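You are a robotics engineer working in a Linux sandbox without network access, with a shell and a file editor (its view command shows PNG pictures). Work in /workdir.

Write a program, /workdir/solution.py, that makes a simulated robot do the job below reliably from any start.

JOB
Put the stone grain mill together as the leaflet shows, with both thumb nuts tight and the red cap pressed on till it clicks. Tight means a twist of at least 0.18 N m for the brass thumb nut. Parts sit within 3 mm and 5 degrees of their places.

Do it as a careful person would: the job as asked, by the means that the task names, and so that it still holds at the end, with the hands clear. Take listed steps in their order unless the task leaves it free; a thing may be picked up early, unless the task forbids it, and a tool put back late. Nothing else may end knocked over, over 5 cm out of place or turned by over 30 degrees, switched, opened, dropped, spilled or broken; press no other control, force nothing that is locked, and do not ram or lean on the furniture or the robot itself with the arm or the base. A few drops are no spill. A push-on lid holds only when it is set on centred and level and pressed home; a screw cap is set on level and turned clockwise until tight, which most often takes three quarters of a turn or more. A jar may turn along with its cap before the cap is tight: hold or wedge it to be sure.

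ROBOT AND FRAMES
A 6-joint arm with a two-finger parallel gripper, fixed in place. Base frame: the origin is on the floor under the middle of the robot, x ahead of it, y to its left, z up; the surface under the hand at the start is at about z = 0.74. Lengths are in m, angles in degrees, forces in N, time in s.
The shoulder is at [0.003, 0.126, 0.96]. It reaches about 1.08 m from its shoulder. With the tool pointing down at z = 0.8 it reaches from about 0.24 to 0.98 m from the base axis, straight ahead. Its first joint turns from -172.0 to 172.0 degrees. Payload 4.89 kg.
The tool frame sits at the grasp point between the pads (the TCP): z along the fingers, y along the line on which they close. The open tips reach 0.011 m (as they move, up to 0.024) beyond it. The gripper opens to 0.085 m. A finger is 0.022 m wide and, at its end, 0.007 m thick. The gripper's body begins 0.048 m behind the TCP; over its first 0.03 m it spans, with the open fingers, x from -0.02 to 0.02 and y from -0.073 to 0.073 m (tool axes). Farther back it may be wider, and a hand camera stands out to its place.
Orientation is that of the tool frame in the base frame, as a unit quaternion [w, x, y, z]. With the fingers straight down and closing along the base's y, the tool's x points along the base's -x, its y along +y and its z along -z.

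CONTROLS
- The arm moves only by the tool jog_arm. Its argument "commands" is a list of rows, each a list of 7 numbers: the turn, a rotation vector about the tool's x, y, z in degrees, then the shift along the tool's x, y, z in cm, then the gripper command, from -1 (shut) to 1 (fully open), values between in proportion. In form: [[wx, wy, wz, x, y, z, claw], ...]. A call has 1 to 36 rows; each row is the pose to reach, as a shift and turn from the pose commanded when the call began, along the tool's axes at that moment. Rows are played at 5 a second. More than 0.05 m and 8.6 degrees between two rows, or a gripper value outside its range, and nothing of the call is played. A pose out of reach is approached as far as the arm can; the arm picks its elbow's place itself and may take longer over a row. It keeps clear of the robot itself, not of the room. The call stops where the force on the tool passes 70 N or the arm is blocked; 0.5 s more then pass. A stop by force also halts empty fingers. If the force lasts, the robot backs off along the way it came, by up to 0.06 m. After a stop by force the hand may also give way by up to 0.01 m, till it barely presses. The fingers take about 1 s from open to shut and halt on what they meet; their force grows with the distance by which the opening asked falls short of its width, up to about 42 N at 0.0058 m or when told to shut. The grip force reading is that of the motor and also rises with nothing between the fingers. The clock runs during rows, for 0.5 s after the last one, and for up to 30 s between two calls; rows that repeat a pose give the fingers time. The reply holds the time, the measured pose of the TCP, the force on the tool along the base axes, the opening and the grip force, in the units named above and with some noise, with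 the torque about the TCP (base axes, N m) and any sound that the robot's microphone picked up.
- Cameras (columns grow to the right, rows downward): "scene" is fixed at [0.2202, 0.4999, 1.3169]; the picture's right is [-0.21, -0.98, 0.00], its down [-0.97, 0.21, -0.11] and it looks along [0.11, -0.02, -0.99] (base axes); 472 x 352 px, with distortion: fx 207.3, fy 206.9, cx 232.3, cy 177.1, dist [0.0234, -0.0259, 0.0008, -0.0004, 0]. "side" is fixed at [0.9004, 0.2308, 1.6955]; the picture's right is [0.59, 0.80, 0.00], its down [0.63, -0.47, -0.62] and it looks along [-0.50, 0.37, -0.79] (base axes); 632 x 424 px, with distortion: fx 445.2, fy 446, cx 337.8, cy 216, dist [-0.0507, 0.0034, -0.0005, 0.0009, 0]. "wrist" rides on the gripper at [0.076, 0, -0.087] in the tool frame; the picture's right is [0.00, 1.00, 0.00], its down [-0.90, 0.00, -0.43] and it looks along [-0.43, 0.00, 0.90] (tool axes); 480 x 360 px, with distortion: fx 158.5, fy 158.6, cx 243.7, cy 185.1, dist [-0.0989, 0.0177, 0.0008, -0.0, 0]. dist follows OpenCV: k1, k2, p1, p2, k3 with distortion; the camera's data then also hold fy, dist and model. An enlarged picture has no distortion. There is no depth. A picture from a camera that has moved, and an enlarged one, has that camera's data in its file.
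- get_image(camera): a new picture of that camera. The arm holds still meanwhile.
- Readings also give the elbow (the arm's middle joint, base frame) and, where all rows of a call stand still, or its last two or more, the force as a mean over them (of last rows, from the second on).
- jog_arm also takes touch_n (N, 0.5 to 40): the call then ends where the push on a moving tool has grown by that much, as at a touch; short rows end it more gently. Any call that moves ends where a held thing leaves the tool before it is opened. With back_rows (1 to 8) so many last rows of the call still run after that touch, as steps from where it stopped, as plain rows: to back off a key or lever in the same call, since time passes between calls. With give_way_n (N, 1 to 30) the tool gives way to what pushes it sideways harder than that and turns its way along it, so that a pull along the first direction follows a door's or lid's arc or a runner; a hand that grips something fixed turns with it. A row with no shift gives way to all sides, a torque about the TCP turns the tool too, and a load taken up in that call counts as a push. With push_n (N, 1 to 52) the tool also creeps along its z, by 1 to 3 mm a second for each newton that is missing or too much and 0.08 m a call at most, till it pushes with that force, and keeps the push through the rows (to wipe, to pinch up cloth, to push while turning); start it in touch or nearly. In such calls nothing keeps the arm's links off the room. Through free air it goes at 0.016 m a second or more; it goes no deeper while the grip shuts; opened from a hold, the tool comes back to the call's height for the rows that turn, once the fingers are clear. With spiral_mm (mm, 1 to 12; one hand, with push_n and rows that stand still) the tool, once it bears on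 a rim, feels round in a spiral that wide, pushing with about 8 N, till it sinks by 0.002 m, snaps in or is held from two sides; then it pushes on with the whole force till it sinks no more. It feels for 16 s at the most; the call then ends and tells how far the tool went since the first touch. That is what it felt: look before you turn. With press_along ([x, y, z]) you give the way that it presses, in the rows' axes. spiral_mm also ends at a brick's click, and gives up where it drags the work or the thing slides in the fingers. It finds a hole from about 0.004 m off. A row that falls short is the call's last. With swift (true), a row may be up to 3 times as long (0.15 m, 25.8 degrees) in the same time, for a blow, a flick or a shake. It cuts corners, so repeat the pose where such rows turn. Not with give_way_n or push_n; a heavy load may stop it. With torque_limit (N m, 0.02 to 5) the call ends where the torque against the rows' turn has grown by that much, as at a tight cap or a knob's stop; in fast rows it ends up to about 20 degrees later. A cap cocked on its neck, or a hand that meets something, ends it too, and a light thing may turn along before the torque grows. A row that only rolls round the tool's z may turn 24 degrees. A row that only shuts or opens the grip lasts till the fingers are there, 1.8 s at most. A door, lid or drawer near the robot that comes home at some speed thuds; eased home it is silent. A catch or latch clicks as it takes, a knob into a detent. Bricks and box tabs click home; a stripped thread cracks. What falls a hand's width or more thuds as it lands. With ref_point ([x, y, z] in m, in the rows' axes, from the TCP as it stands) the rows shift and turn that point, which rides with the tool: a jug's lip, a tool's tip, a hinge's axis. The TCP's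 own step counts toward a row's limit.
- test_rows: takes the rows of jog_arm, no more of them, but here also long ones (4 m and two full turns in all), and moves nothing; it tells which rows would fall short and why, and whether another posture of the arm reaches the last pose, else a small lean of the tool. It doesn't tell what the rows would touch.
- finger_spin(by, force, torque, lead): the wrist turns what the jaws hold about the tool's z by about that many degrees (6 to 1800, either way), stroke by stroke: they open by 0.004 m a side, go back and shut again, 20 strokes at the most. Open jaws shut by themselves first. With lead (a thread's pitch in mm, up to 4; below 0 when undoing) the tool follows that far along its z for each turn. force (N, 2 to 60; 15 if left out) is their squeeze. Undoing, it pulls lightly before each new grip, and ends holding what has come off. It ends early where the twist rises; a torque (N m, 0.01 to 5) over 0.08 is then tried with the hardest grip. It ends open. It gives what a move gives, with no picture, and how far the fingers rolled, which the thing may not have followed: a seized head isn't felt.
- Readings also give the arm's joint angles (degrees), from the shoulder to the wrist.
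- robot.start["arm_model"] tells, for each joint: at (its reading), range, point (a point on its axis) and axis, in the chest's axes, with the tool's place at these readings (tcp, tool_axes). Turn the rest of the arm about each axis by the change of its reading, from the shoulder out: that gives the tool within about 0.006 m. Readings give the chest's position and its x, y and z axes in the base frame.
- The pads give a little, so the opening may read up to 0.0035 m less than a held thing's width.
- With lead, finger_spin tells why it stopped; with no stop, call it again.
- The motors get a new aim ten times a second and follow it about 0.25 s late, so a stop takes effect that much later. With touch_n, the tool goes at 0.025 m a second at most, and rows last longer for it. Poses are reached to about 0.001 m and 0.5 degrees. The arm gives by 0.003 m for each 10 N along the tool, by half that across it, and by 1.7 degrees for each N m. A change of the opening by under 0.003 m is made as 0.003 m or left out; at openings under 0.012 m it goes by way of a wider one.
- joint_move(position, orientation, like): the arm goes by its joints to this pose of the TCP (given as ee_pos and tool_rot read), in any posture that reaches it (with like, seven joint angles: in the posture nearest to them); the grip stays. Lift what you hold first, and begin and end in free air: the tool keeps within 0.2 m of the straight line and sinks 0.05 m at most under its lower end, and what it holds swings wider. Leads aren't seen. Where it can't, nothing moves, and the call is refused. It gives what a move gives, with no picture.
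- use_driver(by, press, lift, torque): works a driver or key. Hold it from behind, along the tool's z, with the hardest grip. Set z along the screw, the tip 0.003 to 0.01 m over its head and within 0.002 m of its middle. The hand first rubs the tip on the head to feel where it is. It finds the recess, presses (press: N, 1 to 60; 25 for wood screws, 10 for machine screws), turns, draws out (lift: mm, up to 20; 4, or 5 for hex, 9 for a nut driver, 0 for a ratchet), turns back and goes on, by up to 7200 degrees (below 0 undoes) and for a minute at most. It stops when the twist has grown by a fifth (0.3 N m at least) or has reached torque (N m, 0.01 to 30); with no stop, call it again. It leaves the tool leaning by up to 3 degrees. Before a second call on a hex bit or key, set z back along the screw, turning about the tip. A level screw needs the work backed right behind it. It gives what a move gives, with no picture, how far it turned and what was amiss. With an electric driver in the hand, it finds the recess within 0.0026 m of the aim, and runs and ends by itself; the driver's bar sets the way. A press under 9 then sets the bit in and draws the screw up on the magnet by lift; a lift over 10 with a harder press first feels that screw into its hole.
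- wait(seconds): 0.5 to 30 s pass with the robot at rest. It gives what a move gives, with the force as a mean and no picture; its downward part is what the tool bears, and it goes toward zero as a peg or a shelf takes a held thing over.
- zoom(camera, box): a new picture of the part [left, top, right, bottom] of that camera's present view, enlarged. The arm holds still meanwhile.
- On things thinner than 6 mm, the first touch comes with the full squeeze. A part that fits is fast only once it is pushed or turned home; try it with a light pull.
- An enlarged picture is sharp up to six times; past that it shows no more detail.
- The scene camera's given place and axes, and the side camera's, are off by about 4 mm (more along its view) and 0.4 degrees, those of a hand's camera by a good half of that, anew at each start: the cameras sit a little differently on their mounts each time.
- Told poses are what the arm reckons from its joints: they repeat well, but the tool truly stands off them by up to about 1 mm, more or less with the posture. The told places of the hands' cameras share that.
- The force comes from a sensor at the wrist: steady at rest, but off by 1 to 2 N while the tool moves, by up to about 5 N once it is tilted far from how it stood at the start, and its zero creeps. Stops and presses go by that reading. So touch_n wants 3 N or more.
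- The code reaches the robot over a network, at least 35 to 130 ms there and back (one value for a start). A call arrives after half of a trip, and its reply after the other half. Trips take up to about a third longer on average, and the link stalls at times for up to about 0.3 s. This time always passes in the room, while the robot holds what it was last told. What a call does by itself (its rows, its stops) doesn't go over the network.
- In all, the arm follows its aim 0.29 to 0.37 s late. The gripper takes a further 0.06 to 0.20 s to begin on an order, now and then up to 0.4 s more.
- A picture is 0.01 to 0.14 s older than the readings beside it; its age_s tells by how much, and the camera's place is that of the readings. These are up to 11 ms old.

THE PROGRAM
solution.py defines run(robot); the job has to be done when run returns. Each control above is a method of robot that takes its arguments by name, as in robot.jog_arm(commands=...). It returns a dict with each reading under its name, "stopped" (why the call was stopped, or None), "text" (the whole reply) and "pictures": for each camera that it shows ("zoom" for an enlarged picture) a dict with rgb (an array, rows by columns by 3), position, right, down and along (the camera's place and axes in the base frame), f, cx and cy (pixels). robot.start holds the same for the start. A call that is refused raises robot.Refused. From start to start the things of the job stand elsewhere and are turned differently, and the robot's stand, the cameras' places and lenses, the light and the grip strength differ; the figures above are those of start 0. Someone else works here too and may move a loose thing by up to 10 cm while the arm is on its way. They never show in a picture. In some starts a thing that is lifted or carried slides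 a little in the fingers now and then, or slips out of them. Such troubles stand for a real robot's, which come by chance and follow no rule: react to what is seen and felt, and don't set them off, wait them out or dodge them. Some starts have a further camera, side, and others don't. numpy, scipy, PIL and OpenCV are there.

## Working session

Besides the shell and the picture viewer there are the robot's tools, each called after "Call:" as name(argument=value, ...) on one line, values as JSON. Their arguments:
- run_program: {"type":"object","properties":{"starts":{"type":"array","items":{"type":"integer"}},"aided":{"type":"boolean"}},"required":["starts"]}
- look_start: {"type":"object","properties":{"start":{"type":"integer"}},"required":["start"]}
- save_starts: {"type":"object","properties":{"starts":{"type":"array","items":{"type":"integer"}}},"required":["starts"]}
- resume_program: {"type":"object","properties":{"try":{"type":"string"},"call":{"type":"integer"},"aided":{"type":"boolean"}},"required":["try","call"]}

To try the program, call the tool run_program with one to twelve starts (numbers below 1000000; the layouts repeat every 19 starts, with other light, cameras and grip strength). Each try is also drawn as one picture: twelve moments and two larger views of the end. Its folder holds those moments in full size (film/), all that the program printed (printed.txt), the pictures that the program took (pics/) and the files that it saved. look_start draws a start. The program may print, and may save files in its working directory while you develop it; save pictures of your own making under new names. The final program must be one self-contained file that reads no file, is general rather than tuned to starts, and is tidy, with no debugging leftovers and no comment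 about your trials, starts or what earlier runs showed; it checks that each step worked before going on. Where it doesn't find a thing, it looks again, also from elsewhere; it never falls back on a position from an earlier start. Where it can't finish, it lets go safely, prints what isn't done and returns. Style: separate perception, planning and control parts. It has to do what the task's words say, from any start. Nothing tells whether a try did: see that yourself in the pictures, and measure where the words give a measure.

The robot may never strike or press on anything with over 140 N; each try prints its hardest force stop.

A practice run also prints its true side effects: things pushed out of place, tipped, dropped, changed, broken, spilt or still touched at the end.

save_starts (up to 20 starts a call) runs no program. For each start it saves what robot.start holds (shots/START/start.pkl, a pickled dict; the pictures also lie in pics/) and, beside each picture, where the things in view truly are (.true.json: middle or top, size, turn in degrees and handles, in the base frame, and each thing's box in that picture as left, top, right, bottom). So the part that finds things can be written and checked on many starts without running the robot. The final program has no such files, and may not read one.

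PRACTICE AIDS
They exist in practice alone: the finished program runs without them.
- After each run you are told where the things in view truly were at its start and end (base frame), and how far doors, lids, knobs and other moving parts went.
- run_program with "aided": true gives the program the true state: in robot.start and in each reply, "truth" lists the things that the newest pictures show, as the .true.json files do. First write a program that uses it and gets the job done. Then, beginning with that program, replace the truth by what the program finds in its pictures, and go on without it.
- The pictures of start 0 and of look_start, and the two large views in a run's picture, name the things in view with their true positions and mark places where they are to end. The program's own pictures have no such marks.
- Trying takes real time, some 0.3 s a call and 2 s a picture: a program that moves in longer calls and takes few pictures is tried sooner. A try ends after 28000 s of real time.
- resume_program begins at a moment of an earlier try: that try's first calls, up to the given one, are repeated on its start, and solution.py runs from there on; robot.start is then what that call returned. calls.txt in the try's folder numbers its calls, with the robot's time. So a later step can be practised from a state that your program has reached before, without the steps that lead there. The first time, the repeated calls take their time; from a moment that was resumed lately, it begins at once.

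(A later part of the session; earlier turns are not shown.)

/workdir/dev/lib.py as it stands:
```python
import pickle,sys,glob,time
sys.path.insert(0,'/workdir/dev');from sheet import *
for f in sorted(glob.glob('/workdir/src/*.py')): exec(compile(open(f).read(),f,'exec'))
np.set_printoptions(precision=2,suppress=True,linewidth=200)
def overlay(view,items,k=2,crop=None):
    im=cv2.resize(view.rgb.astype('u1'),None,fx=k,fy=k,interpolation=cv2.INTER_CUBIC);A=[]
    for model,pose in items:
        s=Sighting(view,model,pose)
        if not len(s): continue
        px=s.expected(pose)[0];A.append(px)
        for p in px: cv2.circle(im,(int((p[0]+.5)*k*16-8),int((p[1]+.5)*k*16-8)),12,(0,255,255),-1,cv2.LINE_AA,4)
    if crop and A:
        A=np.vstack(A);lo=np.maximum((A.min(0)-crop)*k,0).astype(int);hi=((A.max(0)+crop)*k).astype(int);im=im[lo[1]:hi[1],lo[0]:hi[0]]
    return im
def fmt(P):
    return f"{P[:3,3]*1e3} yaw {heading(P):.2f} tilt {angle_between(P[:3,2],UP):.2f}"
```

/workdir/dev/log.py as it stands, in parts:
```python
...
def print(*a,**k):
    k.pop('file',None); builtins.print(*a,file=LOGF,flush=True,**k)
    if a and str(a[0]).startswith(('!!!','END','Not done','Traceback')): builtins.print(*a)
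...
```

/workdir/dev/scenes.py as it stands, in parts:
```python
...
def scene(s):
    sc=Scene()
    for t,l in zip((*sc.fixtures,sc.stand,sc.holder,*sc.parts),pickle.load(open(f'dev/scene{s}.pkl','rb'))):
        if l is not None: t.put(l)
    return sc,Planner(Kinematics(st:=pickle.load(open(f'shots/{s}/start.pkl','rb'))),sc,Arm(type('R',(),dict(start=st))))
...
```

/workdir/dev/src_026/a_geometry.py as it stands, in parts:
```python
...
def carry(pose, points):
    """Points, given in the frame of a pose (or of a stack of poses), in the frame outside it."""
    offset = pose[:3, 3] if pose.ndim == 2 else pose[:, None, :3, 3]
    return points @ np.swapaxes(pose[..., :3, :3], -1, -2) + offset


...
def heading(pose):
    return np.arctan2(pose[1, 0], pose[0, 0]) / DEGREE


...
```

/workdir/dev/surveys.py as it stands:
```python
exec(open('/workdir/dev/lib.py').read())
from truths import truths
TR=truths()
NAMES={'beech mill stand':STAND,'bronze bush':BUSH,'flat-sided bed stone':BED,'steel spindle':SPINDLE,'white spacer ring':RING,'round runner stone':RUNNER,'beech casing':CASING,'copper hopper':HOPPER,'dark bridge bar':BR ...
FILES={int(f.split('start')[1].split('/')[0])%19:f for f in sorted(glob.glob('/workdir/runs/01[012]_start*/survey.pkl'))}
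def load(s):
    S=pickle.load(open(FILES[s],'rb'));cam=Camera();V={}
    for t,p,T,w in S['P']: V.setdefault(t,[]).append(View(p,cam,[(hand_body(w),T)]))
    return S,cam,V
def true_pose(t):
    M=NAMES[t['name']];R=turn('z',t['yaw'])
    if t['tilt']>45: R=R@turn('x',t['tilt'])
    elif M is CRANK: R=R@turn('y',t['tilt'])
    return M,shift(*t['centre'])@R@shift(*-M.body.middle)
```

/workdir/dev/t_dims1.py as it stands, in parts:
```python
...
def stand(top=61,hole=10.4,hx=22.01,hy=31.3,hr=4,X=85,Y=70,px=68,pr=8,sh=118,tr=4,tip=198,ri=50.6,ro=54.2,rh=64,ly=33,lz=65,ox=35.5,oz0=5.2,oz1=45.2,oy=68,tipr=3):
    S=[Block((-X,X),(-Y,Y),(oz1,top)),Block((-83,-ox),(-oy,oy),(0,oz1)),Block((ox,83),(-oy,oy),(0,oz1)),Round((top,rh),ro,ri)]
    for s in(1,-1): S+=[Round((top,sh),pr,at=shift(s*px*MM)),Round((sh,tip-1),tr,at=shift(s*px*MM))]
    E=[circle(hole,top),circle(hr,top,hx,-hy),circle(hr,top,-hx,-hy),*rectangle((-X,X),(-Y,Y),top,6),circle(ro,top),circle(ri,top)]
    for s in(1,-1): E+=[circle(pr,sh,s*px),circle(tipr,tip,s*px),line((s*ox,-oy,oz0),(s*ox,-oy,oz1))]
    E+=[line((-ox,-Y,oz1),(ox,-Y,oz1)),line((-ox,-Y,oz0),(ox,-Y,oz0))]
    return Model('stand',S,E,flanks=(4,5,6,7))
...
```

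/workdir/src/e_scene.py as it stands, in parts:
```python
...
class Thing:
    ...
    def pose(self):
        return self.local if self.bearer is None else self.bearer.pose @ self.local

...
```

```bash
cd /workdir; cat src/c_vision.py src/d_search.py
```

```text
# ======================================================================================
# Perception: fitting a shape's edges to pictures
# ======================================================================================

class Camera:
    """What all views share: the camera's true place relative to its told place, and the colour of the board."""

    SPREAD = np.array([3 * MM] * 3 + [0.3 * DEGREE] * 3)

    def __init__(self):
        self.correction = SAME
        self.board_colour = np.array([165.0, 140.0, 105.0])


def tint(colours):
    """Brightness, redness and yellowness, as logarithms."""
    return (np.log(colours + 8) @ np.array([[1 / 3, 1, 0], [1 / 3, -1, 1], [1 / 3, 0, -1]])).astype(np.float32)


def camera_pose(picture):
    pose = shift(*picture["position"])
    pose[:3, :3] = Rotation.from_matrix(np.c_[picture["right"], picture["down"], picture["along"]]).as_matrix()
    return pose


class View:
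    """One undistorted picture, the place it was taken from, and the (body, pose) pairs that the arm held before it."""

    def __init__(self, picture, camera, blockers=()):
        self.told, self.camera, self.blockers = camera_pose(picture), camera, list(blockers)
        self.lens = np.array([[picture["f"], 0, picture["cx"]],
                              [0, picture.get("fy", picture["f"]), picture["cy"]], [0, 0, 1]])
        self.rgb = picture["rgb"].astype(np.float32)

    @property
    def pose(self):
        return self.told @ self.camera.correction

    @property
    def eye(self):
        return self.pose[:3, 3]

    @cached_property
    def slopes(self):
        """The picture's structure tensor (xx, xy, yy), as contrast per pixel."""
        smooth = cv2.GaussianBlur(self.rgb, (0, 0), 0.9)
        level = cv2.GaussianBlur(self.rgb.mean(axis=2), (0, 0), 2.5)[..., None] + 25
        dx, dy = (cv2.Sobel(smooth, cv2.CV_32F, *order, scale=1 / 8) / level for order in ((1, 0), (0, 1)))
        return np.dstack([(dx * dx).sum(axis=2), (dx * dy).sum(axis=2), (dy * dy).sum(axis=2)])

    @cached_property
    def _tints(self):
        return tint(cv2.GaussianBlur(self.rgb, (0, 0), 1.2))

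    def tints(self, pixels=None):
        """The tints of the picture, or of some pixels in it, relative to the board's."""
        return (self._tints if pixels is None else self.sample(pixels, self._tints)) - tint(self.camera.board_colour)

    def pixels(self, points, pose=None):
        local = carry(inv(self.pose if pose is None else pose), points) @ self.lens.T
        return local[..., :2] / np.maximum(local[..., 2:], 1e-3)

    def scale(self, point):
        """Pixels to the metre at a point."""
        return self.lens[0, 0] / max(carry(inv(self.pose), point)[2], 0.02)

    def sample(self, pixels, image=None):
        flat = pixels.reshape(len(pixels), -1, 2).astype(np.float32)
        values = cv2.remap(self.rgb if image is None else image, flat, None, cv2.INTER_LINEAR,
                           borderMode=cv2.BORDER_REPLICATE)
        return values.reshape(*pixels.shape[:-1], -1)

    def shows(self, points, blockers=()):
        """Which points are in the picture and not hidden."""
        pixels = self.pixels(points)
        shown = ((pixels >= 3) & (pixels < np.array(self.rgb.shape[1::-1]) - 4)).all(axis=-1)
        for body, pose in [*blockers, *self.blockers]:
            if shown.any():
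                back = inv(pose)
                shown[shown] = ~body.hides(carry(back, points[shown]), carry(back, self.eye))
        return shown


def edge_likeness(tensor, normal):
    """From 0 to 1: how plainly a structure tensor shows an edge with the given normal."""
    x, y = normal[..., 0], normal[..., 1]
    across = tensor[..., 0] * x * x + 2 * tensor[..., 1] * x * y + tensor[..., 2] * y * y
    contrast = np.sqrt(np.maximum(across - 3 * (tensor[..., 0] + tensor[..., 2] - across), 0))
    return contrast / (contrast + 0.05)


class Sighting:
    """The edge points of a model that one view should show, and where it does show them."""

    def __init__(self, view, model, pose, others=()):
        points, tangents = model.edges_from(carry(inv(pose), view.eye))
        shown = view.shows(carry(pose, points), [(model.body, pose), *others])
        self.view, self.points, self.tangents = view, points[shown], tangents[shown]
        self.found = self.normals = self.weights = None
        self.scale = view.scale(carry(pose, self.points.mean(axis=0) if shown.any() else model.body.middle))

    def __len__(self):
        return len(self.points)

    def expected(self, pose):
        pixels = self.view.pixels(carry(pose, self.points))
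        along = unit(self.view.pixels(carry(pose, self.points + 0.1 * MM * self.tangents)) - pixels)
        return pixels, np.c_[-along[:, 1], along[:, 0]]

    def slide(self, pose, reach):
        """Match the outline as a whole, moved about the picture by up to `reach` metres."""
        pixels, normals = self.expected(pose)
        span = reach * self.scale
        moves = grid(*[spaced(-span, span, max(1.0, span / 24))] * 2)
        some = slice(None, None, len(self) // 250 + 1)
        tensors = self.view.sample(pixels[some, None] + moves, self.view.slopes)
        scores = edge_likeness(tensors, normals[some, None]).mean(axis=0)
        best = moves[np.argmax(scores * (1 - 0.15 * np.sum(moves ** 2, axis=1) / span ** 2))]
        self.found, self.normals, self.weights = pixels + best, normals, np.ones(len(self))

    def seek(self, pose, span):
        """Match each point with the plainest edge within about `span` pixels across it."""
        pixels, normals = self.expected(pose)
        across = np.arange(-np.ceil(span) - 4, np.ceil(span) + 4.1, 0.5)
        width = np.clip(0.5 * MM * self.scale, 1, 3)
        along = np.linspace(-width, width, 5)[:, None, None] * np.c_[normals[:, 1], -normals[:, 0]]
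        lines = pixels[:, None] + across[:, None] * normals[:, None]
        profiles = np.mean([self.view.sample(lines + offset[:, None]) for offset in along], axis=0)
        contrast = norm(gaussian_filter1d(profiles, 1.6, axis=1, order=1), axis=2) * 2
        contrast /= profiles.mean(axis=(1, 2))[:, None] + 25
        peaks = (contrast >= np.roll(contrast, 1, 1)) & (contrast > np.roll(contrast, -1, 1))
        peaks &= np.abs(across) < span + 1.5
        best = np.argmax(peaks * np.sqrt(contrast) * np.exp(-0.5 * (across / span) ** 2), axis=1)
        rows = np.arange(len(self))
        left, middle, right = (contrast[rows, np.clip(best + k, 0, len(across) - 1)] for k in (-1, 0, 1))
        offsets = across[best] + 0.25 * (right - left) / np.maximum(2 * middle - left - right, 1e-9)
        self.weights = peaks[rows, best] * middle ** 2 / (middle ** 2 + 0.04 ** 2)
        self.found, self.normals = pixels + np.where(self.weights > 0, offsets, 0)[:, None] * normals, normals

    def misses(self, pose, seen_from=None):
        return np.sum((self.view.pixels(carry(pose, self.points), seen_from) - self.found) * self.normals, axis=1)

    def apart(self, first, second):
        """How far apart, in metres, the outlines of two poses lie in the picture."""
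        pixels, normals = self.expected(first)
        return np.sqrt(np.mean(np.sum((self.expected(second)[0] - pixels) * normals, axis=1) ** 2)) / self.scale

    def common_errors(self):
        """How the misses change with errors that the whole outline shares: two small shifts and a swelling."""
        offsets = self.found - self.found.mean(axis=0)
        swelling = np.sum(offsets * self.normals, axis=1) / norm(offsets, axis=1).mean()
        return np.vstack([0.08 * self.normals.T, 0.15 * swelling]) * MM * self.scale

    def support(self, pose):
        """For each point, from 0 to 1: how well the picture bears it out."""
        pixels, normals = self.expected(pose)
        across = np.array([-1, -0.5, 0, 0.5, 1])[:, None] * max(0.7, 0.3 * MM * self.scale)
        tensors = self.view.sample(pixels[:, None] + across * normals[:, None], self.view.slopes)
        return edge_likeness(tensors, normals[:, None]).max(axis=1)


def leeway(x, y, z, roll, pitch, yaw):
    """How far a pose may be off: three shifts in mm and three turns in degrees."""
    return np.array([x * MM, y * MM, z * MM, roll * DEGREE, pitch * DEGREE, yaw * DEGREE]) + 1e-7


def adjust(sightings, pose, belief, spread, pivot, tolerance, camera):
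    """Weighted least squares for a pose, and for the camera's correction if a camera is given."""
    probes = [nudge(step) for step in np.eye(6) * 1e-5]
    spread = np.r_[spread, camera.SPREAD] if camera else spread
    for _ in range(3):
        frame = pose @ pivot
        strayed = step_between(belief @ pivot, frame)
        if camera:
            strayed = np.r_[strayed, step_between(SAME, camera.correction)]
        matrix, vector = np.diag(spread ** -2.0), -strayed / spread ** 2
        for sighting in sightings:
            misses = sighting.misses(pose)
            moved = [sighting.misses(frame @ probe @ inv(pivot)) for probe in probes]
            if camera:
                moved += [sighting.misses(pose, sighting.view.pose @ probe) for probe in probes]
            slopes, common = (np.array(moved) - misses) / 1e-5, sighting.common_errors()
            weights = sighting.weights / (1 + (misses / tolerance) ** 2) ** 2 * min(1, 60 / len(sighting)) / 0.5 ** 2
            shared = np.linalg.solve((common * weights) @ common.T + np.eye(3), common * weights)
            gains = slopes * weights - (slopes * weights) @ common.T @ shared
            matrix += gains @ slopes.T
            vector -= gains @ misses
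        step = np.linalg.solve(matrix, vector)
        pose = frame @ nudge(step[:6]) @ inv(pivot)
        if camera:
            camera.correction = camera.correction @ nudge(step[6:])
    return pose


def fit(model, pose, views, spread, reach=0.0, pivot=SAME, others=(), camera=None, belief=None):
    """The pose near the given one that best explains the views, and its support from 0 to 1.

    The pose strays from the belief (by default the given pose) by about `spread`, in the frame `pivot` of the model.
    The outline is first sought within `reach` metres. `others` are (body, pose) pairs that may hide it.
    The support is NaN where the views show too little of the model.
    """
    belief = pose if belief is None else belief

    def sight():
        return [seen for seen in (Sighting(view, model, pose, others) for view in views) if len(seen) >= 12]

    if reach:
        sightings = sight()
        for sighting in sightings:
            sighting.slide(pose, reach)
        pose = adjust(sightings, pose, belief, spread, pivot, 50.0, camera)
    sightings = sight()
    if not sightings:
        return pose, np.nan
    for span in (4.0, 3.0, 2.0, 1.5, 1.5):
        for sighting in sightings:
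            sighting.seek(pose, span)
        pose = adjust(sightings, pose, belief, spread, pivot, span, camera)
    return pose, float(np.concatenate([sighting.support(pose) for sighting in sightings]).mean())


# ======================================================================================
# Perception: searching pictures for shapes that rest on level ground
# ======================================================================================

# Middle and spread of brightness, redness and yellowness, as in View.tints.
PAINTS = {
    "beech": ((-0.2, 0.12, 0.15), (0.25, 0.055, 0.08)),
    "black": ((-0.88, -0.06, -0.17), (0.25, 0.06, 0.08)),
    "board": ((0.0, 0.0, 0.0), (0.25, 0.05, 0.06)),
    "brass": ((-0.4, 0.12, 0.49), (0.35, 0.09, 0.13)),
    "bronze": ((-0.5, 0.2, 0.31), (0.35, 0.07, 0.11)),
    "copper": ((-0.85, 0.46, 0.1), (0.3, 0.16, 0.1)),
    "mirror": ((-0.3, 0.05, 0.0), (0.4, 0.1, 0.13)),
    "paper": ((0.05, -0.09, -0.17), (0.25, 0.05, 0.04)),
    "red": ((-0.55, 0.69, -0.08), (0.25, 0.16, 0.07)),
    "steel": ((0.0, -0.1, -0.19), (0.35, 0.06, 0.07)),
    "stone": ((-0.03, -0.09, -0.17), (0.25, 0.04, 0.045)),
    "walnut": ((-0.75, 0.19, 0.02), (0.2, 0.07, 0.08)),
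    "white": ((0.28, -0.11, -0.17), (0.14, 0.04, 0.04)),
}


def paint_likeness(tints, paint):
    middle, spread = np.array(PAINTS[paint], np.float32)
    return 1 / (1 + (np.sum(((tints - middle) / spread) ** 2, axis=-1) / 6) ** 2)


def paint_support(model, pose, views, others=()):
    """From 0 to 1: how well the views show the model's paints where the pose puts them."""
    likeness = [np.zeros(1)]
    for paint, points in model.dabs:
        points = carry(pose, points)
        for view in views:
            shown = points[view.shows(points, [(model.body, pose), *others])]
            if len(shown):
                likeness.append(paint_likeness(view.tints(view.pixels(shown)), paint))
    return np.concatenate(likeness).mean()


@lru_cache(maxsize=None)
def outline_from_above(model, rest):
    """Points and directions of the edges that show from above when a model lies in one of its rests."""
    pose = model.rests[rest]
    points, tangents = model.edges_from(carry(inv(pose), 10 * UP))
    eyes = carry(inv(pose), np.array([[1, 0, 3], [0, 1, 3], [-1, 0, 3], [0, -1, 3]]))
    tangents = tangents @ pose[:3, :3].T
    shown = (np.sum([model.body.hides(points, eye) for eye in eyes], axis=0) <= 1) & (np.abs(tangents[:, 2]) < 0.9)
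    some = np.flatnonzero(shown)[::shown.sum() // 100 + 1]
    return carry(pose, points[some]), np.arctan2(tangents[some, 1], tangents[some, 0])


@lru_cache(maxsize=None)
def paints_from_above(model, rest):
    """(paint, point) pairs on the faces that show from above when a model lies in one of its rests."""
    pose, dabs = model.rests[rest], []
    up = pose[2, :3]
    for solid in model.body.solids:
        if solid.paint in PAINTS:
            points = solid.skin(max(1.5 * MM, model.body.radius / 30))
            points = points[~model.body.hides(points, 10 * up) & (solid.distance(points + MM * up) > 0.5 * MM)]
            for aside in np.vstack([pose[:2, :3], -pose[:2, :3]]) * 1.2 * MM:
                points = points[solid.crosses(points + aside + 0.01 * up, points + aside - 0.01 * up, 0)]
            some = np.random.default_rng(0).permutation(carry(pose, points))[:20]
            dabs += [(solid.paint, point) for point in some]
    return dabs


class Evidence:
    """Maps, over one view, of edges that run in given level directions and of paints."""

    DIRECTIONS = 8

    def __init__(self, view, blur):
        self.view, self.maps, self.blur = view, {}, blur
        rows, columns = view.rgb.shape[:2]
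        self.pixels = grid(np.arange(columns), np.arange(rows)).reshape(rows, columns, 2).astype(np.float32)
        coarse = self.pixels[3::6, 3::6]
        rays = np.dstack([coarse, np.ones(coarse.shape[:2])]).reshape(-1, 3) @ inv(view.lens).T
        clear = view.shows(carry(view.pose, 0.25 * rays)).reshape(coarse.shape[:2]).astype(np.float32)
        self.maps["seen"] = cv2.resize(cv2.erode(clear, np.ones((3, 3))), (columns, rows))
        self.tints = view.tints()

    def __getitem__(self, key):
        if key not in self.maps:
            likeness = paint_likeness(self.tints, key) if key in PAINTS else self._edges(key)
            self.maps[key] = likeness.astype(np.float32) * self.maps["seen"]
        return self.maps[key]

    def _edges(self, direction):
        angle = direction * np.pi / self.DIRECTIONS
        vanishing = self.view.lens @ self.view.pose[:3, :3].T @ [np.cos(angle), np.sin(angle), 0]
        along = unit(vanishing[:2] - self.pixels * vanishing[2])
        likeness = edge_likeness(self.view.slopes, along[..., ::-1] * [-1, 1])
        return cv2.dilate(likeness.astype(np.float32), np.ones((self.blur, self.blur)))


class Mosaic:
    """The evidence of several views, laid over each other on level grids above a patch of ground."""

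    def __init__(self, views, low, high, ground, cell=2 * MM):
        self.low, self.ground, self.cell, self.layers = np.array(low), ground, cell, {}
        self.size = np.ceil((np.array(high) - low) / cell).astype(int)
        blurs = [cell * view.lens[0, 0] / (view.eye[2] - ground) for view in views]
        self.evidence = [Evidence(view, 2 * max(1, round(blur / 2)) + 1) for view, blur in zip(views, blurs)]

    def _total(self, key, level):
        corner = shift(*self.low, self.ground + 2 * self.cell * level)
        total = np.zeros(self.size[::-1], np.float32)
        for evidence in self.evidence:
            onto = evidence.view.lens @ (inv(evidence.view.pose) @ corner)[:3, [0, 1, 3]] * [self.cell, self.cell, 1]
            total += cv2.warpPerspective(evidence[key], onto, tuple(self.size), flags=cv2.WARP_INVERSE_MAP | 1)
        return total

    def _layer(self, key, height):
        level = round(height / (2 * self.cell))
        if ("seen", level) not in self.layers:
            self.layers["seen", level] = self._total("seen", level) + 0.3
        if (key, level) not in self.layers:
            self.layers[key, level] = (self._total(key, level) + 0.05) / self.layers["seen", level]
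        return self.layers[key, level]

    def _mean(self, keys, points):
        """For each cell, the mean evidence at the points as they lie around it."""
        total = np.zeros(self.size[::-1], np.float32)
        for key, point in zip(keys, points):
            x, y = np.clip(np.round(point[:2] / self.cell).astype(int), 1 - self.size, self.size - 1)
            total[max(-y, 0):self.size[1] - max(y, 0), max(-x, 0):self.size[0] - max(x, 0)] += \
                self._layer(key, point[2])[max(y, 0):self.size[1] + min(y, 0), max(x, 0):self.size[0] + min(x, 0)]
        return total / len(points) if len(points) else total + 1

    def likely_poses(self, model, rest, count, yaws=None, lift=0.0):
        """The poses in which a model in one of its rests, `lift` above the ground, agrees best with the evidence."""
        points, angles = outline_from_above(model, rest)
        dabs = paints_from_above(model, rest)
        middle = points.mean(axis=0) * [1, 1, 0]
        period = model.period if np.allclose(np.abs(model.rests[rest][2, 2]), 1) else 360
        gap = min(1.8 * self.cell / norm((points - middle)[:, :2], axis=1).max() / DEGREE, 10)
        peaks = []
        for yaw in spaced(*(yaws or (0, period)), gap):
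            pose = turn("z", yaw) @ shift(*lift * UP - middle)
            directions = np.round((angles / np.pi + yaw / 180) * Evidence.DIRECTIONS).astype(int) % Evidence.DIRECTIONS
            scores = self._mean(directions, carry(pose, points))
            scores *= self._mean([paint for paint, _ in dabs], [carry(pose, point) for _, point in dabs]) + 0.1
            for _ in range(count):
                _, score, _, cell = cv2.minMaxLoc(scores)
                cv2.circle(scores, cell, 5, 0, -1)
                peaks.append((score, shift(*self.low + self.cell * np.array(cell), self.ground) @ pose))
        poses = []
        for _, pose in sorted(peaks, key=lambda peak: -peak[0]):
            placed = carry(pose, points)
            twins = [other @ turn("z", angle) for other in poses for angle in range(0, 360, period or 360)]
            if all(norm(placed - carry(twin, points), axis=1).mean() > 6 * self.cell for twin in twins):
                poses.append(pose)
                if len(poses) == count:
                    break
        return [pose @ model.rests[rest] for pose in poses]
```

```bash
cd /workdir; cat dev/t_fetch.py; echo ------; cat dev/t_plan4.py | head -70; echo -----; cat dev/truths.py; cat dev/scenes.py; cat dev/base.py
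```

```text
exec(open('/workdir/dev/scenes.py').read())
def fetch_sim(sc,pl,st,o):
    n=st.model.name.split()[0 if st.model in (BED,RUNNER) else -1][:4]
    for _ in range(8):
        seat=pl.seat(st);things=[t for t in sc.loose if t.model is st.model]
        tr,thing=min([(pl.transfer(t,seat),t) for t in things],key=lambda o:o[0].cost if o[0] else np.inf)
        if tr and not tr.blockers: o.append(n+' %.1f/%.0f'%(tr.cost,lean_of(tr.give))+'h%d'%HOLDS[thing.model].index(tr.hold)*(tr.hold is not HOLDS[thing.model][0]));return thing
        t1=time.time();mv=pl.detour(tr.blockers[0]) if tr else pl.detour(thing,seat)
        if mv is None: o.append(n+' STUCK(%.0fs)'%(time.time()-t1));return things[0]
        thing,w=mv;t2=pl.transfer(thing,w);P=t2.give@inv(t2.take)@t2.pose
        o.append('[park %s hold%d lean %.0f cost %.1f moved %.0f z %.0f tilt %.0f %.0fs]'%(thing.model.name,HOLDS[thing.model].index(t2.hold),lean_of(t2.take),t2.cost,norm(P[:2,3]-thing.pose[:2,3])*1e3,(P[2,3]-sc.ground)*1e3,angle_between(P[:3,2],UP),time.time()-t1));thing.put(P)
    o.append('LOOP');return things[0]
def sim(s,only=None):
    sc,pl=scene(s);o=[];t0=time.time()
    if not pl.stand_suits(sc.stand.pose):
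        g=pl.stand_goal();o.append('stand '+(str(step_between(sc.stand.pose,g)[[0,1,5]]*[1e3,1e3,57.3]) if g is not None else 'STUCK'))
        if g is not None: sc.stand.put(g)
    for st in STEPS:
        thing=fetch_sim(sc,pl,st,o) if not only or st.model in only else [t for t in sc.loose if t.model is st.model][0]
        thing.put(sc.stand.pose@st.place,sc.stand)
    print(s,'%.0fs'%(time.time()-t0),', '.join(o),flush=True)
if __name__=='__main__' and 't_fetch' in sys.argv[0]:
    for s in map(int,sys.argv[1:]): sim(s)
------
exec(open('/workdir/dev/scenes.py').read())
sc,pl=scene(4)
for st in STEPS[:-2]: [t for t in sc.loose if t.model is st.model][0].put(sc.stand.pose@st.place,sc.stand)
t=sc.parts[-2];P=pl.parkings(t);hs=next(P);seat=next(P);p=pl.transfer(t,seat);G=inv(t.pose)@p.tool;t.put(pl.giving(t,p.hold,G,seat).tool@inv(G))
print(fmt(t.pose),t.pose[:3,2],fmt(sc.holder.pose),fmt(sc.stand.pose))
h=HOLDS[CRANK][1]
for lean in h.leans:
    for g in h.grips(lean):
        T=t.pose@g;oth=sc.standing(t);pts,m=hand_probes(h.wide)
        print(lean,T[2,:3],pl.kinematics.solve([T])[0],'take',pl.taking(t,h,g).cost,'hold',pl.giving(t,h,g,hs).cost,'final',pl.giving(t,h,g,pl.seat(STEPS[-2])).cost,'self %.1f'%(1e3*CRANK.body.distance(carry(g,pts)).min()),[(o.model.name,round(a*1e3,1)) for o,a in zip(oth,gaps_to(oth,carry(T[None],pts),m)[0].tolist()) if a<.002])
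-----
import re,ast,numpy as np
def truths():
    T={}
    for l in open('/workdir/all_truth.txt'):
        if l.startswith('START'): s=int(l.split()[1]);T[s]=[];continue
        m=re.match(r'\s+(.*?) (\[.*?\]) (\[.*?\]) (\S+) (\S+) (\[.*?\])',l)
        T[s].append(dict(name=m[1],centre=ast.literal_eval(m[2]),size=ast.literal_eval(m[3]),yaw=float(m[4]),tilt=float(m[5]),foot_top_z=ast.literal_eval(m[6])))
    return T
exec(open('/workdir/dev/surveys.py').read())
def scene(s):
    sc=Scene()
    for t,l in zip((*sc.fixtures,sc.stand,sc.holder,*sc.parts),pickle.load(open(f'dev/scene{s}.pkl','rb'))):
        if l is not None: t.put(l)
    return sc,Planner(Kinematics(st:=pickle.load(open(f'shots/{s}/start.pkl','rb'))),sc,Arm(type('R',(),dict(start=st))))
def lean_of(tool): return np.degrees(np.arcsin(np.clip(tool[2,0],-1,1)))
import numpy as np, cv2, pickle, json, time
from scipy.spatial.transform import Rotation as Rot
np.set_printoptions(precision=4, suppress=True, linewidth=200)
def q2R(q): return Rot.from_quat([q[1],q[2],q[3],q[0]]).as_matrix()
def R2q(R):
    q=Rot.from_matrix(R).as_quat(); return [q[3],q[0],q[1],q[2]]
def rz(a): return Rot.from_euler('z',a,degrees=True).as_matrix()
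def down(yaw,tilt=0):
    return rz(yaw)@np.diag([-1.,1,-1])@Rot.from_euler('y',tilt,degrees=True).as_matrix()
def save(n,p): cv2.imwrite(n+'.png',p['rgb'][:,:,::-1])
CAM=np.array([0.076,0,-0.087])
def project(p,X):
    X=np.atleast_2d(X)-p['position']
    z=X@p['along'];x=X@p['right']/z;y=X@p['down']/z
    if 'dist' in p:
        k1,k2,p1,p2,k3=p['dist'];r2=x*x+y*y;f=1+k1*r2+k2*r2*r2+k3*r2**3
        x,y=x*f+2*p1*x*y+p2*(r2+2*x*x),y*f+p1*(r2+2*y*y)+2*p2*x*y
    return np.c_[x*p['f']+p['cx'],y*p.get('fy',p['f'])+p['cy']]
def zoom_at(robot,r,X,rad):
    w=robot.start['pictures']['wrist']
    R=q2R(r['tool_rot']);R0=q2R(robot.start['tool_rot'])
    T=R@R0.T
    p=dict(w);p['position']=np.array(r['ee_pos'])+T@(w['position']-robot.start['ee_pos'])
    for k in ('right','down','along'): p[k]=T@w[k]
    c=project(p,X)[0]; d=(np.array(X)-p['position'])@p['along']
    h=max(rad/d*p['f'],30)
    return robot.zoom(camera='wrist',box=[int(max(0,c[0]-h*4/3)),int(max(0,c[1]-h)),int(min(480,c[0]+h*4/3)),int(min(360,c[1]+h))])
def things(r):
    t=r['truth']
    if isinstance(t,dict): t=t['things']
    return t
```

```bash
cd /workdir; cat src/f_kinematics.py; grep -n "STAND\b\|BOARD\|HOLDER\|TABLE\|CORRIDOR\|LEAFLET" src/b_shapes.py
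```

```text
# ======================================================================================
# Planning: the arm's joints and what the arm has to keep clear of
# ======================================================================================

class Kinematics:
    """The arm's joints: the base turn, three parallel joints, and the two joints of the wrist."""

    COMFORT = np.array([[-100, 118], [-50, 100], [14, 152], [45, 225], [25, 155], [-168, 168]])
    # The robot's mast stands behind the arm: base turns, and how far the upper arm may lean back at them.
    MAST = (20, 26, 70, 100, 118), (-50, -13, -12, -3, 5)

    def __init__(self, start):
        model = start["arm_model"]
        used = [0, 1, 3, 4, 5, 6]
        points, axes = np.array(model["point"])[used], np.array(model["axis"])[used]
        self.root = points[0] + np.array(start["chest position"])
        self.upper, self.fore = norm(np.cross(np.diff(points[1:4], axis=0), axes[1]), axis=1)
        self.wrist = abs((points[5] - points[4]) @ axes[4])
        self.aside = (points[4] - points[0]) @ axes[1]
        self.tool = (np.array(model["tcp"]) - points[4]) @ axes[5]

    @staticmethod
    def _axes(base):
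        zero = np.zeros_like(base)
        return np.stack([np.cos(base), np.sin(base), zero], -1), np.stack([-np.sin(base), np.cos(base), zero], -1)

    def chain(self, joints):
        """Tool poses, and points along the forearm and wrist, for rows of joint angles."""
        base, lift, elbow, pitch, swing, roll = np.transpose(joints) * DEGREE
        out, side = self._axes(base)

        def leaning(angle):
            return np.sin(angle)[:, None] * out + np.cos(angle)[:, None] * UP

        links = [self.root + self.upper * leaning(lift) + share * self.fore * leaning(lift + elbow)
                 for share in np.linspace(0, 1, 7)]
        links += [links[-1] + share * self.aside * side for share in (0.5, 1, 1.2)]
        link = leaning(lift + elbow - pitch + np.pi / 2)
        links += [links[-2] + share * self.wrist * link for share in (0.5, 1)]
        z = np.cos(swing)[:, None] * side + np.sin(swing)[:, None] * leaning(lift + elbow - pitch + np.pi)
        x = -np.cos(roll)[:, None] * link - np.sin(roll)[:, None] * np.cross(z, link)
        poses = np.tile(SAME, (len(base), 1, 1))
        poses[:, :3] = np.stack([x, np.cross(z, x), z, links[-1] + self.tool * z], -1)
        return poses, np.stack(links, 1)

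    def solve(self, poses):
        """Joint angles (elbow up) for a stack of tool poses; NaN where out of reach."""
        poses = np.asarray(poses)
        x, z = poses[:, :3, 0], poses[:, :3, 2]
        centre = poses[:, :3, 3] - self.tool * z - self.root
        with np.errstate(invalid="ignore"):
            base = np.arctan2(centre[:, 1], centre[:, 0]) - np.arcsin(self.aside / norm(centre[:, :2], axis=1))
            out, side = self._axes(base)
            swing = np.arccos(np.sum(z * side, axis=1))
            slope = np.pi / 2 - np.arctan2(np.sum(z * out, axis=1), -z[:, 2])
            link = np.sin(slope)[:, None] * out + np.cos(slope)[:, None] * UP
            centre = centre - self.wrist * link
            ahead, above = np.sum(centre * out, axis=1), centre[:, 2]
            squares = ahead ** 2 + above ** 2 - self.upper ** 2 - self.fore ** 2
            elbow = np.arccos(squares / (2 * self.upper * self.fore))
        lift = np.arctan2(ahead, above) - np.arctan2(self.fore * np.sin(elbow), self.upper + self.fore * np.cos(elbow))
        roll = np.arctan2(-np.sum(x * np.cross(z, link), axis=1), -np.sum(x * link, axis=1))
        return np.stack([base, lift, elbow, lift + elbow + np.pi / 2 - slope, swing, roll], -1) / DEGREE

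    def strain(self, joints):
        """A cost for each row of joint angles: small in the middle of their ranges, infinite outside."""
        base, lift, elbow, pitch = joints.T[:4]
        tucked = 152 - 0.7 * (lift + elbow - pitch - 30) - elbow
        slack = np.c_[np.minimum(joints - self.COMFORT[:, 0], self.COMFORT[:, 1] - joints),
                      2 * (lift - np.interp(base, *self.MAST)), 2 * tucked]
        cost = 0.5 * np.sum(np.maximum(1 - slack / 20, 0) ** 2, axis=1)
        return np.where((slack >= 0).all(axis=1), cost, np.inf)

    def sweep(self, first, last):
        """Tool poses, close enough to be rows of a move, as the joints turn evenly from one pose to another."""
        ends = self.solve([first, last])
        count = int(np.abs(ends[1] - ends[0]).max() / 7) + 1
        while True:
            poses = self.chain(np.linspace(*ends, count + 1))[0]
            steps = np.array([step_between(*pair) for pair in zip(poses, poses[1:])])
            excess = max(norm(steps[:, :3], axis=1).max() / 0.025, norm(steps[:, 3:], axis=1).max() / (7.5 * DEGREE))
            if excess <= 1:
                return list(poses[1:])
            count = int(count * excess) + 1


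AMPLE, LINK_RADIUS = 10 * MM, 65 * MM


def gaps_to(things, points, margins):
    """For each set of points and each thing: how far the points stay beyond their margins, up to AMPLE."""
    gaps = np.full((len(points), len(things)), AMPLE)
    matters = np.max(margins) + AMPLE
    spread = components(SAME, points)
    low, high = spread.min(axis=2).T - matters, spread.max(axis=2).T + matters
    for index, (body, pose) in enumerate(solids_of(things)):
        middle, half = carry(pose, body.middle), np.abs(pose[:3, :3]) @ (body.high - body.middle)
        near = ((low < middle + half) & (high > middle - half)).all(axis=1)
        if near.any():
            gaps[near, index] = np.minimum((body.distance(points[near], matters, pose) - margins).min(axis=1), AMPLE)
    return gaps


@lru_cache(maxsize=100)
def hand_probes(opening):
    """Points on the hand, denser towards the fingertips, and the margin that each has to keep."""
    body = hand_body(opening)
    fine, coarse = body.skin(4 * MM), body.skin(11 * MM)
    points = np.vstack([fine[fine[:, 2] > 0], coarse[coarse[:, 2] <= 0]])
    return points, 0.5 * MM + 0.03 * (body.high[2] - points[:, 2] - 10 * MM).clip(0)
121:TABLE_HEIGHT = 0.74
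128:BOARD = Model("board", [Block((-419, 419), (-169, 169), (-12, -2), paint="board")],
130:LEAFLET = Model("leaflet",
134:TABLE = Model("table", [Block((-900, 900), (-200, 460), (-60, -13)), Block((-900, 900), (450, 500), (0, 900)),
137:CORRIDOR = Model("way of the flour catcher", [Block((-65, 65), (-200, -70), (0, 100))], [])
138:HOLDER = Model("holder", [Block((-27, 163), (-28, 28), (0, 20), paint="beech")],
140:STAND = Model(
```

```bash
cd /workdir; cat dev/surveys.py | head -20; cat > dev/t_stats.py <<'E'
exec(open('/workdir/dev/scenes.py').read())
np.set_printoptions(precision=0,suppress=True,linewidth=220)
for s in range(19):
    sc,pl=scene(s);B=inv(sc.board.pose);r=pl.kinematics.root
    f=lambda t:'%.0f,%.0f,%.0f'%(*(B@t.pose)[:2,3]*1e3,heading(B@t.pose))
    print(s,'root',carry(B,r)*1e3,'byaw %.0f'%heading(sc.board.pose),'tcp0',carry(B,pl.arm.pose[:3,3])*1e3,'stand',f(sc.stand),'holder',f(sc.holder),'leaf',f(sc.leaflet) if not sc.leaflet.missing else None,'r_stand %.0f'%(norm((sc.stand.pose[:3,3]-r)[:2])*1e3))
    print('     ',' '.join(t.model.name.split()[-1][:4]+':'+f(t) for t in sc.parts))
E
python3 dev/t_stats.py
```

```text
exec(open('/workdir/dev/lib.py').read())
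from truths import truths
TR=truths()
NAMES={'beech mill stand':STAND,'bronze bush':BUSH,'flat-sided bed stone':BED,'steel spindle':SPINDLE,'white spacer ring':RING,'round runner stone':RUNNER,'beech casing':CASING,'copper hopper':HOPPER,'dark bridge bar':BRIDGE,'black crank':CRANK,'flour catcher':DRAWER,'black sleeve':SLEEVE,'brass thumb nut':NUT,'red spindle cap':CAP}
FILES={int(f.split('start')[1].split('/')[0])%19:f for f in sorted(glob.glob('/workdir/runs/01[012]_start*/survey.pkl'))}
def load(s):
    S=pickle.load(open(FILES[s],'rb'));cam=Camera();V={}
    for t,p,T,w in S['P']: V.setdefault(t,[]).append(View(p,cam,[(hand_body(w),T)]))
    return S,cam,V
def true_pose(t):
    M=NAMES[t['name']];R=turn('z',t['yaw'])
    if t['tilt']>45: R=R@turn('x',t['tilt'])
    elif M is CRANK: R=R@turn('y',t['tilt'])
    return M,shift(*t['centre'])@R@shift(*-M.body.middle)
0 root [-269. -500.  208.] byaw 0 tcp0 [ 102. -185.  289.] stand 39,-6,177 holder -338,120,0 leaf 295,219,6 r_stand 582
      catc:-114,-148,179 bush:-107,120,-5 ston:-355,5,179 spin:-338,120,92 ring:-313,-132,-2 ston:-240,5,-0 casi:190,95,9 hopp:362,93,11 slee:-22,-118,2 slee:58,93,8 bar:217,-159,180 nut:21,-147,2 nut:274,-1,1 cran:-282,120,-0 cap:181,-100,1
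1 root [-371. -600.  208.] byaw -0 tcp0 [-303.  -74.  312.] stand 42,71,-88 holder -338,120,0 leaf 228,308,17 r_stand 788
      catc:-142,-74,0 bush:-119,126,6 ston:-356,5,-1 spin:-338,119,12 ring:-294,-97,-0 ston:-240,5,0 casi:190,95,7 hopp:326,77,-9 slee:316,-112,10 slee:167,-114,-14 bar:261,-15,-0 nut:348,-68,6 nut:-30,-135,6 cran:-282,121,-0 cap:-138,39,-5
2 root [-271. -501.  208.] byaw 0 tcp0 [-209.  -69.  310.] stand -0,70,0 holder -338,120,-0 leaf 171,225,3 r_stand 632
      catc:-2,-82,-58 bush:-118,45,1 ston:-323,-129,74 spin:-338,119,2 ring:-252,-130,0 ston:-240,5,180 casi:201,122,-2 hopp:381,70,13 slee:-120,108,-9 slee:88,-154,-9 bar:350,-49,10 nut:214,-141,-6 nut:209,-39,12 cran:-223,162,-74 cap:-118,-129,2
3 root [-270. -650.  207.] byaw 0 tcp0 [  31. -257.  310.] stand -19,61,-10 holder -338,120,0 leaf 164,266,3 r_stand 754
      catc:-19,-119,-21 bush:115,-20,-6 ston:-355,5,-1 spin:-338,119,3 ring:-359,-99,-0 ston:-240,5,-0 casi:165,118,0 hopp:335,95,9 slee:69,-70,-10 slee:155,25,9 bar:260,-15,-0 nut:184,-61,-15 nut:281,-69,7 cran:-282,120,-0 cap:91,-152,5
4 root [-421. -500.  208.] byaw -0 tcp0 [  66. -378.  268.] stand 2,-95,-97 holder -338,120,-0 leaf 273,236,-1 r_stand 585
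      catc:-187,-146,79 bush:-135,110,2 ston:-355,5,-1 spin:-337,120,92 ring:-384,-114,1 ston:-240,5,180 casi:203,116,7 hopp:370,122,13 slee:142,-1,-6 slee:104,23,-6 bar:260,-15,-0 nut:127,-66,10 nut:349,-143,1 cran:-66,57,45 cap:279,-163,-0
5 root [-370. -499.  207.] byaw -0 tcp0 [-421.   62.  321.] stand -0,70,0 holder -338,120,0 leaf 204,217,2 r_stand 679
      catc:-43,-100,132 bush:117,-19,11 ston:-355,5,179 spin:-338,119,11 ring:-295,-106,-10 ston:-240,5,-0 casi:180,85,-3 hopp:361,106,-13 slee:360,-61,10 slee:378,-116,8 bar:260,-15,-0 nut:226,-58,10 nut:314,-61,3 cran:-122,-27,-97 cap:212,-159,5
6 root [-470. -449.  209.] byaw 0 tcp0 [-175.   30.  276.] stand 23,62,65 holder -338,120,0 leaf 241,296,4 r_stand 710
      catc:45,-119,41 bush:-62,-164,11 ston:-355,5,179 spin:-337,119,7 ring:-371,-116,-5 ston:-240,5,180 casi:190,95,4 hopp:376,89,-9 slee:303,-116,-14 slee:352,-160,12 bar:381,-19,4 nut:260,-132,-6 nut:273,110,-11 cran:-197,79,95 cap:-144,-16,1
7 root [-271. -450.  208.] byaw -0 tcp0 [-478.    2.  345.] stand -48,134,-172 holder -338,120,0 leaf 224,255,4 r_stand 625
      catc:-145,-95,-0 bush:-64,-97,13 ston:-272,-123,17 spin:-338,120,3 ring:-355,-99,8 ston:-240,5,179 casi:158,99,9 hopp:284,120,11 slee:-18,-49,-12 slee:243,-146,10 bar:312,-82,80 nut:31,-133,5 nut:382,-23,2 cran:-282,120,-0 cap:126,14,-4
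8 root [-270. -549.  208.] byaw 0 tcp0 [-164.    0.  319.] stand 31,71,86 holder -338,120,-0 leaf 143,223,-6 r_stand 690
      catc:-45,-150,-72 bush:63,-130,-0 ston:-355,5,179 spin:-337,120,3 ring:-327,-100,0 ston:-240,5,180 casi:190,95,6 hopp:362,112,15 slee:376,-43,-8 slee:284,-164,11 bar:260,-15,-0 nut:-41,-56,5 nut:157,-98,1 cran:-168,33,102 cap:100,-75,3
9 root [-321. -650.  207.] byaw 0 tcp0 [  58. -208.  362.] stand -25,70,-94 holder -338,120,0 leaf 199,278,-8 r_stand 778
      catc:-137,-148,-121 bush:-12,-63,5 ston:-355,5,-1 spin:-338,119,1 ring:-356,-98,-3 ston:-240,5,180 casi:190,95,-4 hopp:379,98,-10 slee:44,-60,9 slee:95,123,-9 bar:200,-147,-1 nut:348,-65,-4 nut:30,-145,-8 cran:-282,120,-0 cap:231,-27,-3
10 root [-420. -651.  208.] byaw 0 tcp0 [ 110. -466.  376.] stand 23,83,11 holder -338,120,-0 leaf 273,208,-6 r_stand 857
      catc:-117,-140,23 bush:-143,71,-5 ston:-355,5,-1 spin:-337,118,6 ring:-382,-117,1 ston:-240,5,-0 casi:208,98,9 hopp:374,44,14 slee:-68,-42,-14 slee:367,-161,9 bar:226,9,2 nut:191,-142,-4 nut:106,-163,-7 cran:-281,120,-0 cap:44,-134,7
11 root [-420. -600.  208.] byaw 0 tcp0 [  83. -426.  329.] stand -75,50,178 holder -338,120,0 leaf 262,233,-11 r_stand 736
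      catc:-133,-159,-89 bush:109,-40,7 ston:-384,-116,169 spin:-337,119,1 ring:-310,-107,-8 ston:-240,5,180 casi:124,-136,2 hopp:364,94,13 slee:371,-138,0 slee:-6,-164,-9 bar:261,-15,-0 nut:165,82,-3 nut:140,7,-11 cran:-3,-97,-167 cap:-59,-138,-6
12 root [-270. -650.  208.] byaw 0 tcp0 [ -24. -210.  339.] stand -63,138,-4 holder -338,120,0 leaf 308,216,-2 r_stand 815
      catc:-63,-100,-176 bush:48,-2,-8 ston:-355,5,178 spin:-338,119,9 ring:-339,-114,1 ston:-240,5,-180 casi:202,76,1 hopp:363,65,-13 slee:51,-154,-12 slee:19,-54,11 bar:180,-90,115 nut:306,-126,5 nut:357,-93,2 cran:-123,12,-94 cap:-13,3,2
13 root [-270. -500.  208.] byaw -0 tcp0 [-162.   33.  274.] stand 2,34,-178 holder -338,120,-0 leaf 233,260,-12 r_stand 600
      catc:-163,-161,-101 bush:-64,-75,3 ston:-351,-134,26 spin:-337,119,9 ring:-281,-134,-0 ston:-240,5,-0 casi:341,87,6 hopp:348,-122,14 slee:-53,-147,-10 slee:195,72,-12 bar:260,-15,-0 nut:27,-89,10 nut:236,-104,-9 cran:-225,207,-9 cap:171,-95,-3
14 root [-270. -599.  208.] byaw -0 tcp0 [-322.   28.  267.] stand -58,108,13 holder -338,120,0 leaf 145,258,-4 r_stand 738
      catc:-54,-56,-93 bush:7,-126,5 ston:-355,5,-2 spin:-339,119,13 ring:-275,-117,3 ston:-240,5,-180 casi:190,95,-2 hopp:384,120,-13 slee:113,-36,16 slee:-146,-140,15 bar:296,-3,166 nut:367,-93,0 nut:273,70,5 cran:-282,120,-0 cap:101,-140,3
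15 root [-320. -550.  208.] byaw 0 tcp0 [ -51. -225.  316.] stand -0,70,0 holder -338,120,-0 leaf 263,209,-3 r_stand 698
      catc:-146,-144,-24 bush:-126,130,-7 ston:-355,5,179 spin:-337,119,90 ring:-397,-93,-1 ston:-240,5,-0 casi:190,95,6 hopp:357,80,-11 slee:26,-131,6 slee:4,-33,3 bar:152,-50,2 nut:154,-163,6 nut:343,-137,-0 cran:-219,171,-93 cap:-30,-154,0
16 root [-321. -549.  208.] byaw 0 tcp0 [-450.  -49.  334.] stand -0,70,0 holder -338,120,-0 leaf 126,289,-6 r_stand 698
      catc:-7,-107,-112 bush:-145,-11,-1 ston:-355,5,-1 spin:-338,118,8 ring:-250,-110,-6 ston:-240,5,-0 casi:190,95,6 hopp:335,95,11 slee:-120,-52,-10 slee:136,-73,12 bar:246,10,5 nut:294,-78,-11 nut:88,-37,20 cran:-282,120,-0 cap:262,-146,3
17 root [-271. -600.  208.] byaw -0 tcp0 [-134. -168.  310.] stand -70,34,-179 holder -338,120,-0 leaf 169,219,5 r_stand 664
      catc:-145,-95,0 bush:11,-131,4 ston:-355,5,-1 spin:-339,120,13 ring:-308,-118,1 ston:-240,5,-1 casi:190,95,0 hopp:355,129,12 slee:-85,-117,10 slee:132,-54,-8 bar:260,-15,0 nut:164,-98,-3 nut:305,-143,-3 cran:-282,120,-0 cap:45,92,-1
18 root [-321. -650.  208.] byaw 0 tcp0 [-326. -130.  366.] stand 23,30,23 holder -338,120,-0 leaf 273,229,-8 r_stand 763
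      catc:-89,-115,90 bush:-216,-125,-5 ston:-355,5,179 spin:-338,119,9 ring:-313,-92,-0 ston:-240,5,-180 casi:190,95,7 hopp:338,110,8 slee:246,21,-1 slee:257,-78,-9 bar:261,-15,-0 nut:384,-62,-4 nut:375,-15,-0 cran:-117,24,132 cap:52,-156,-1
```

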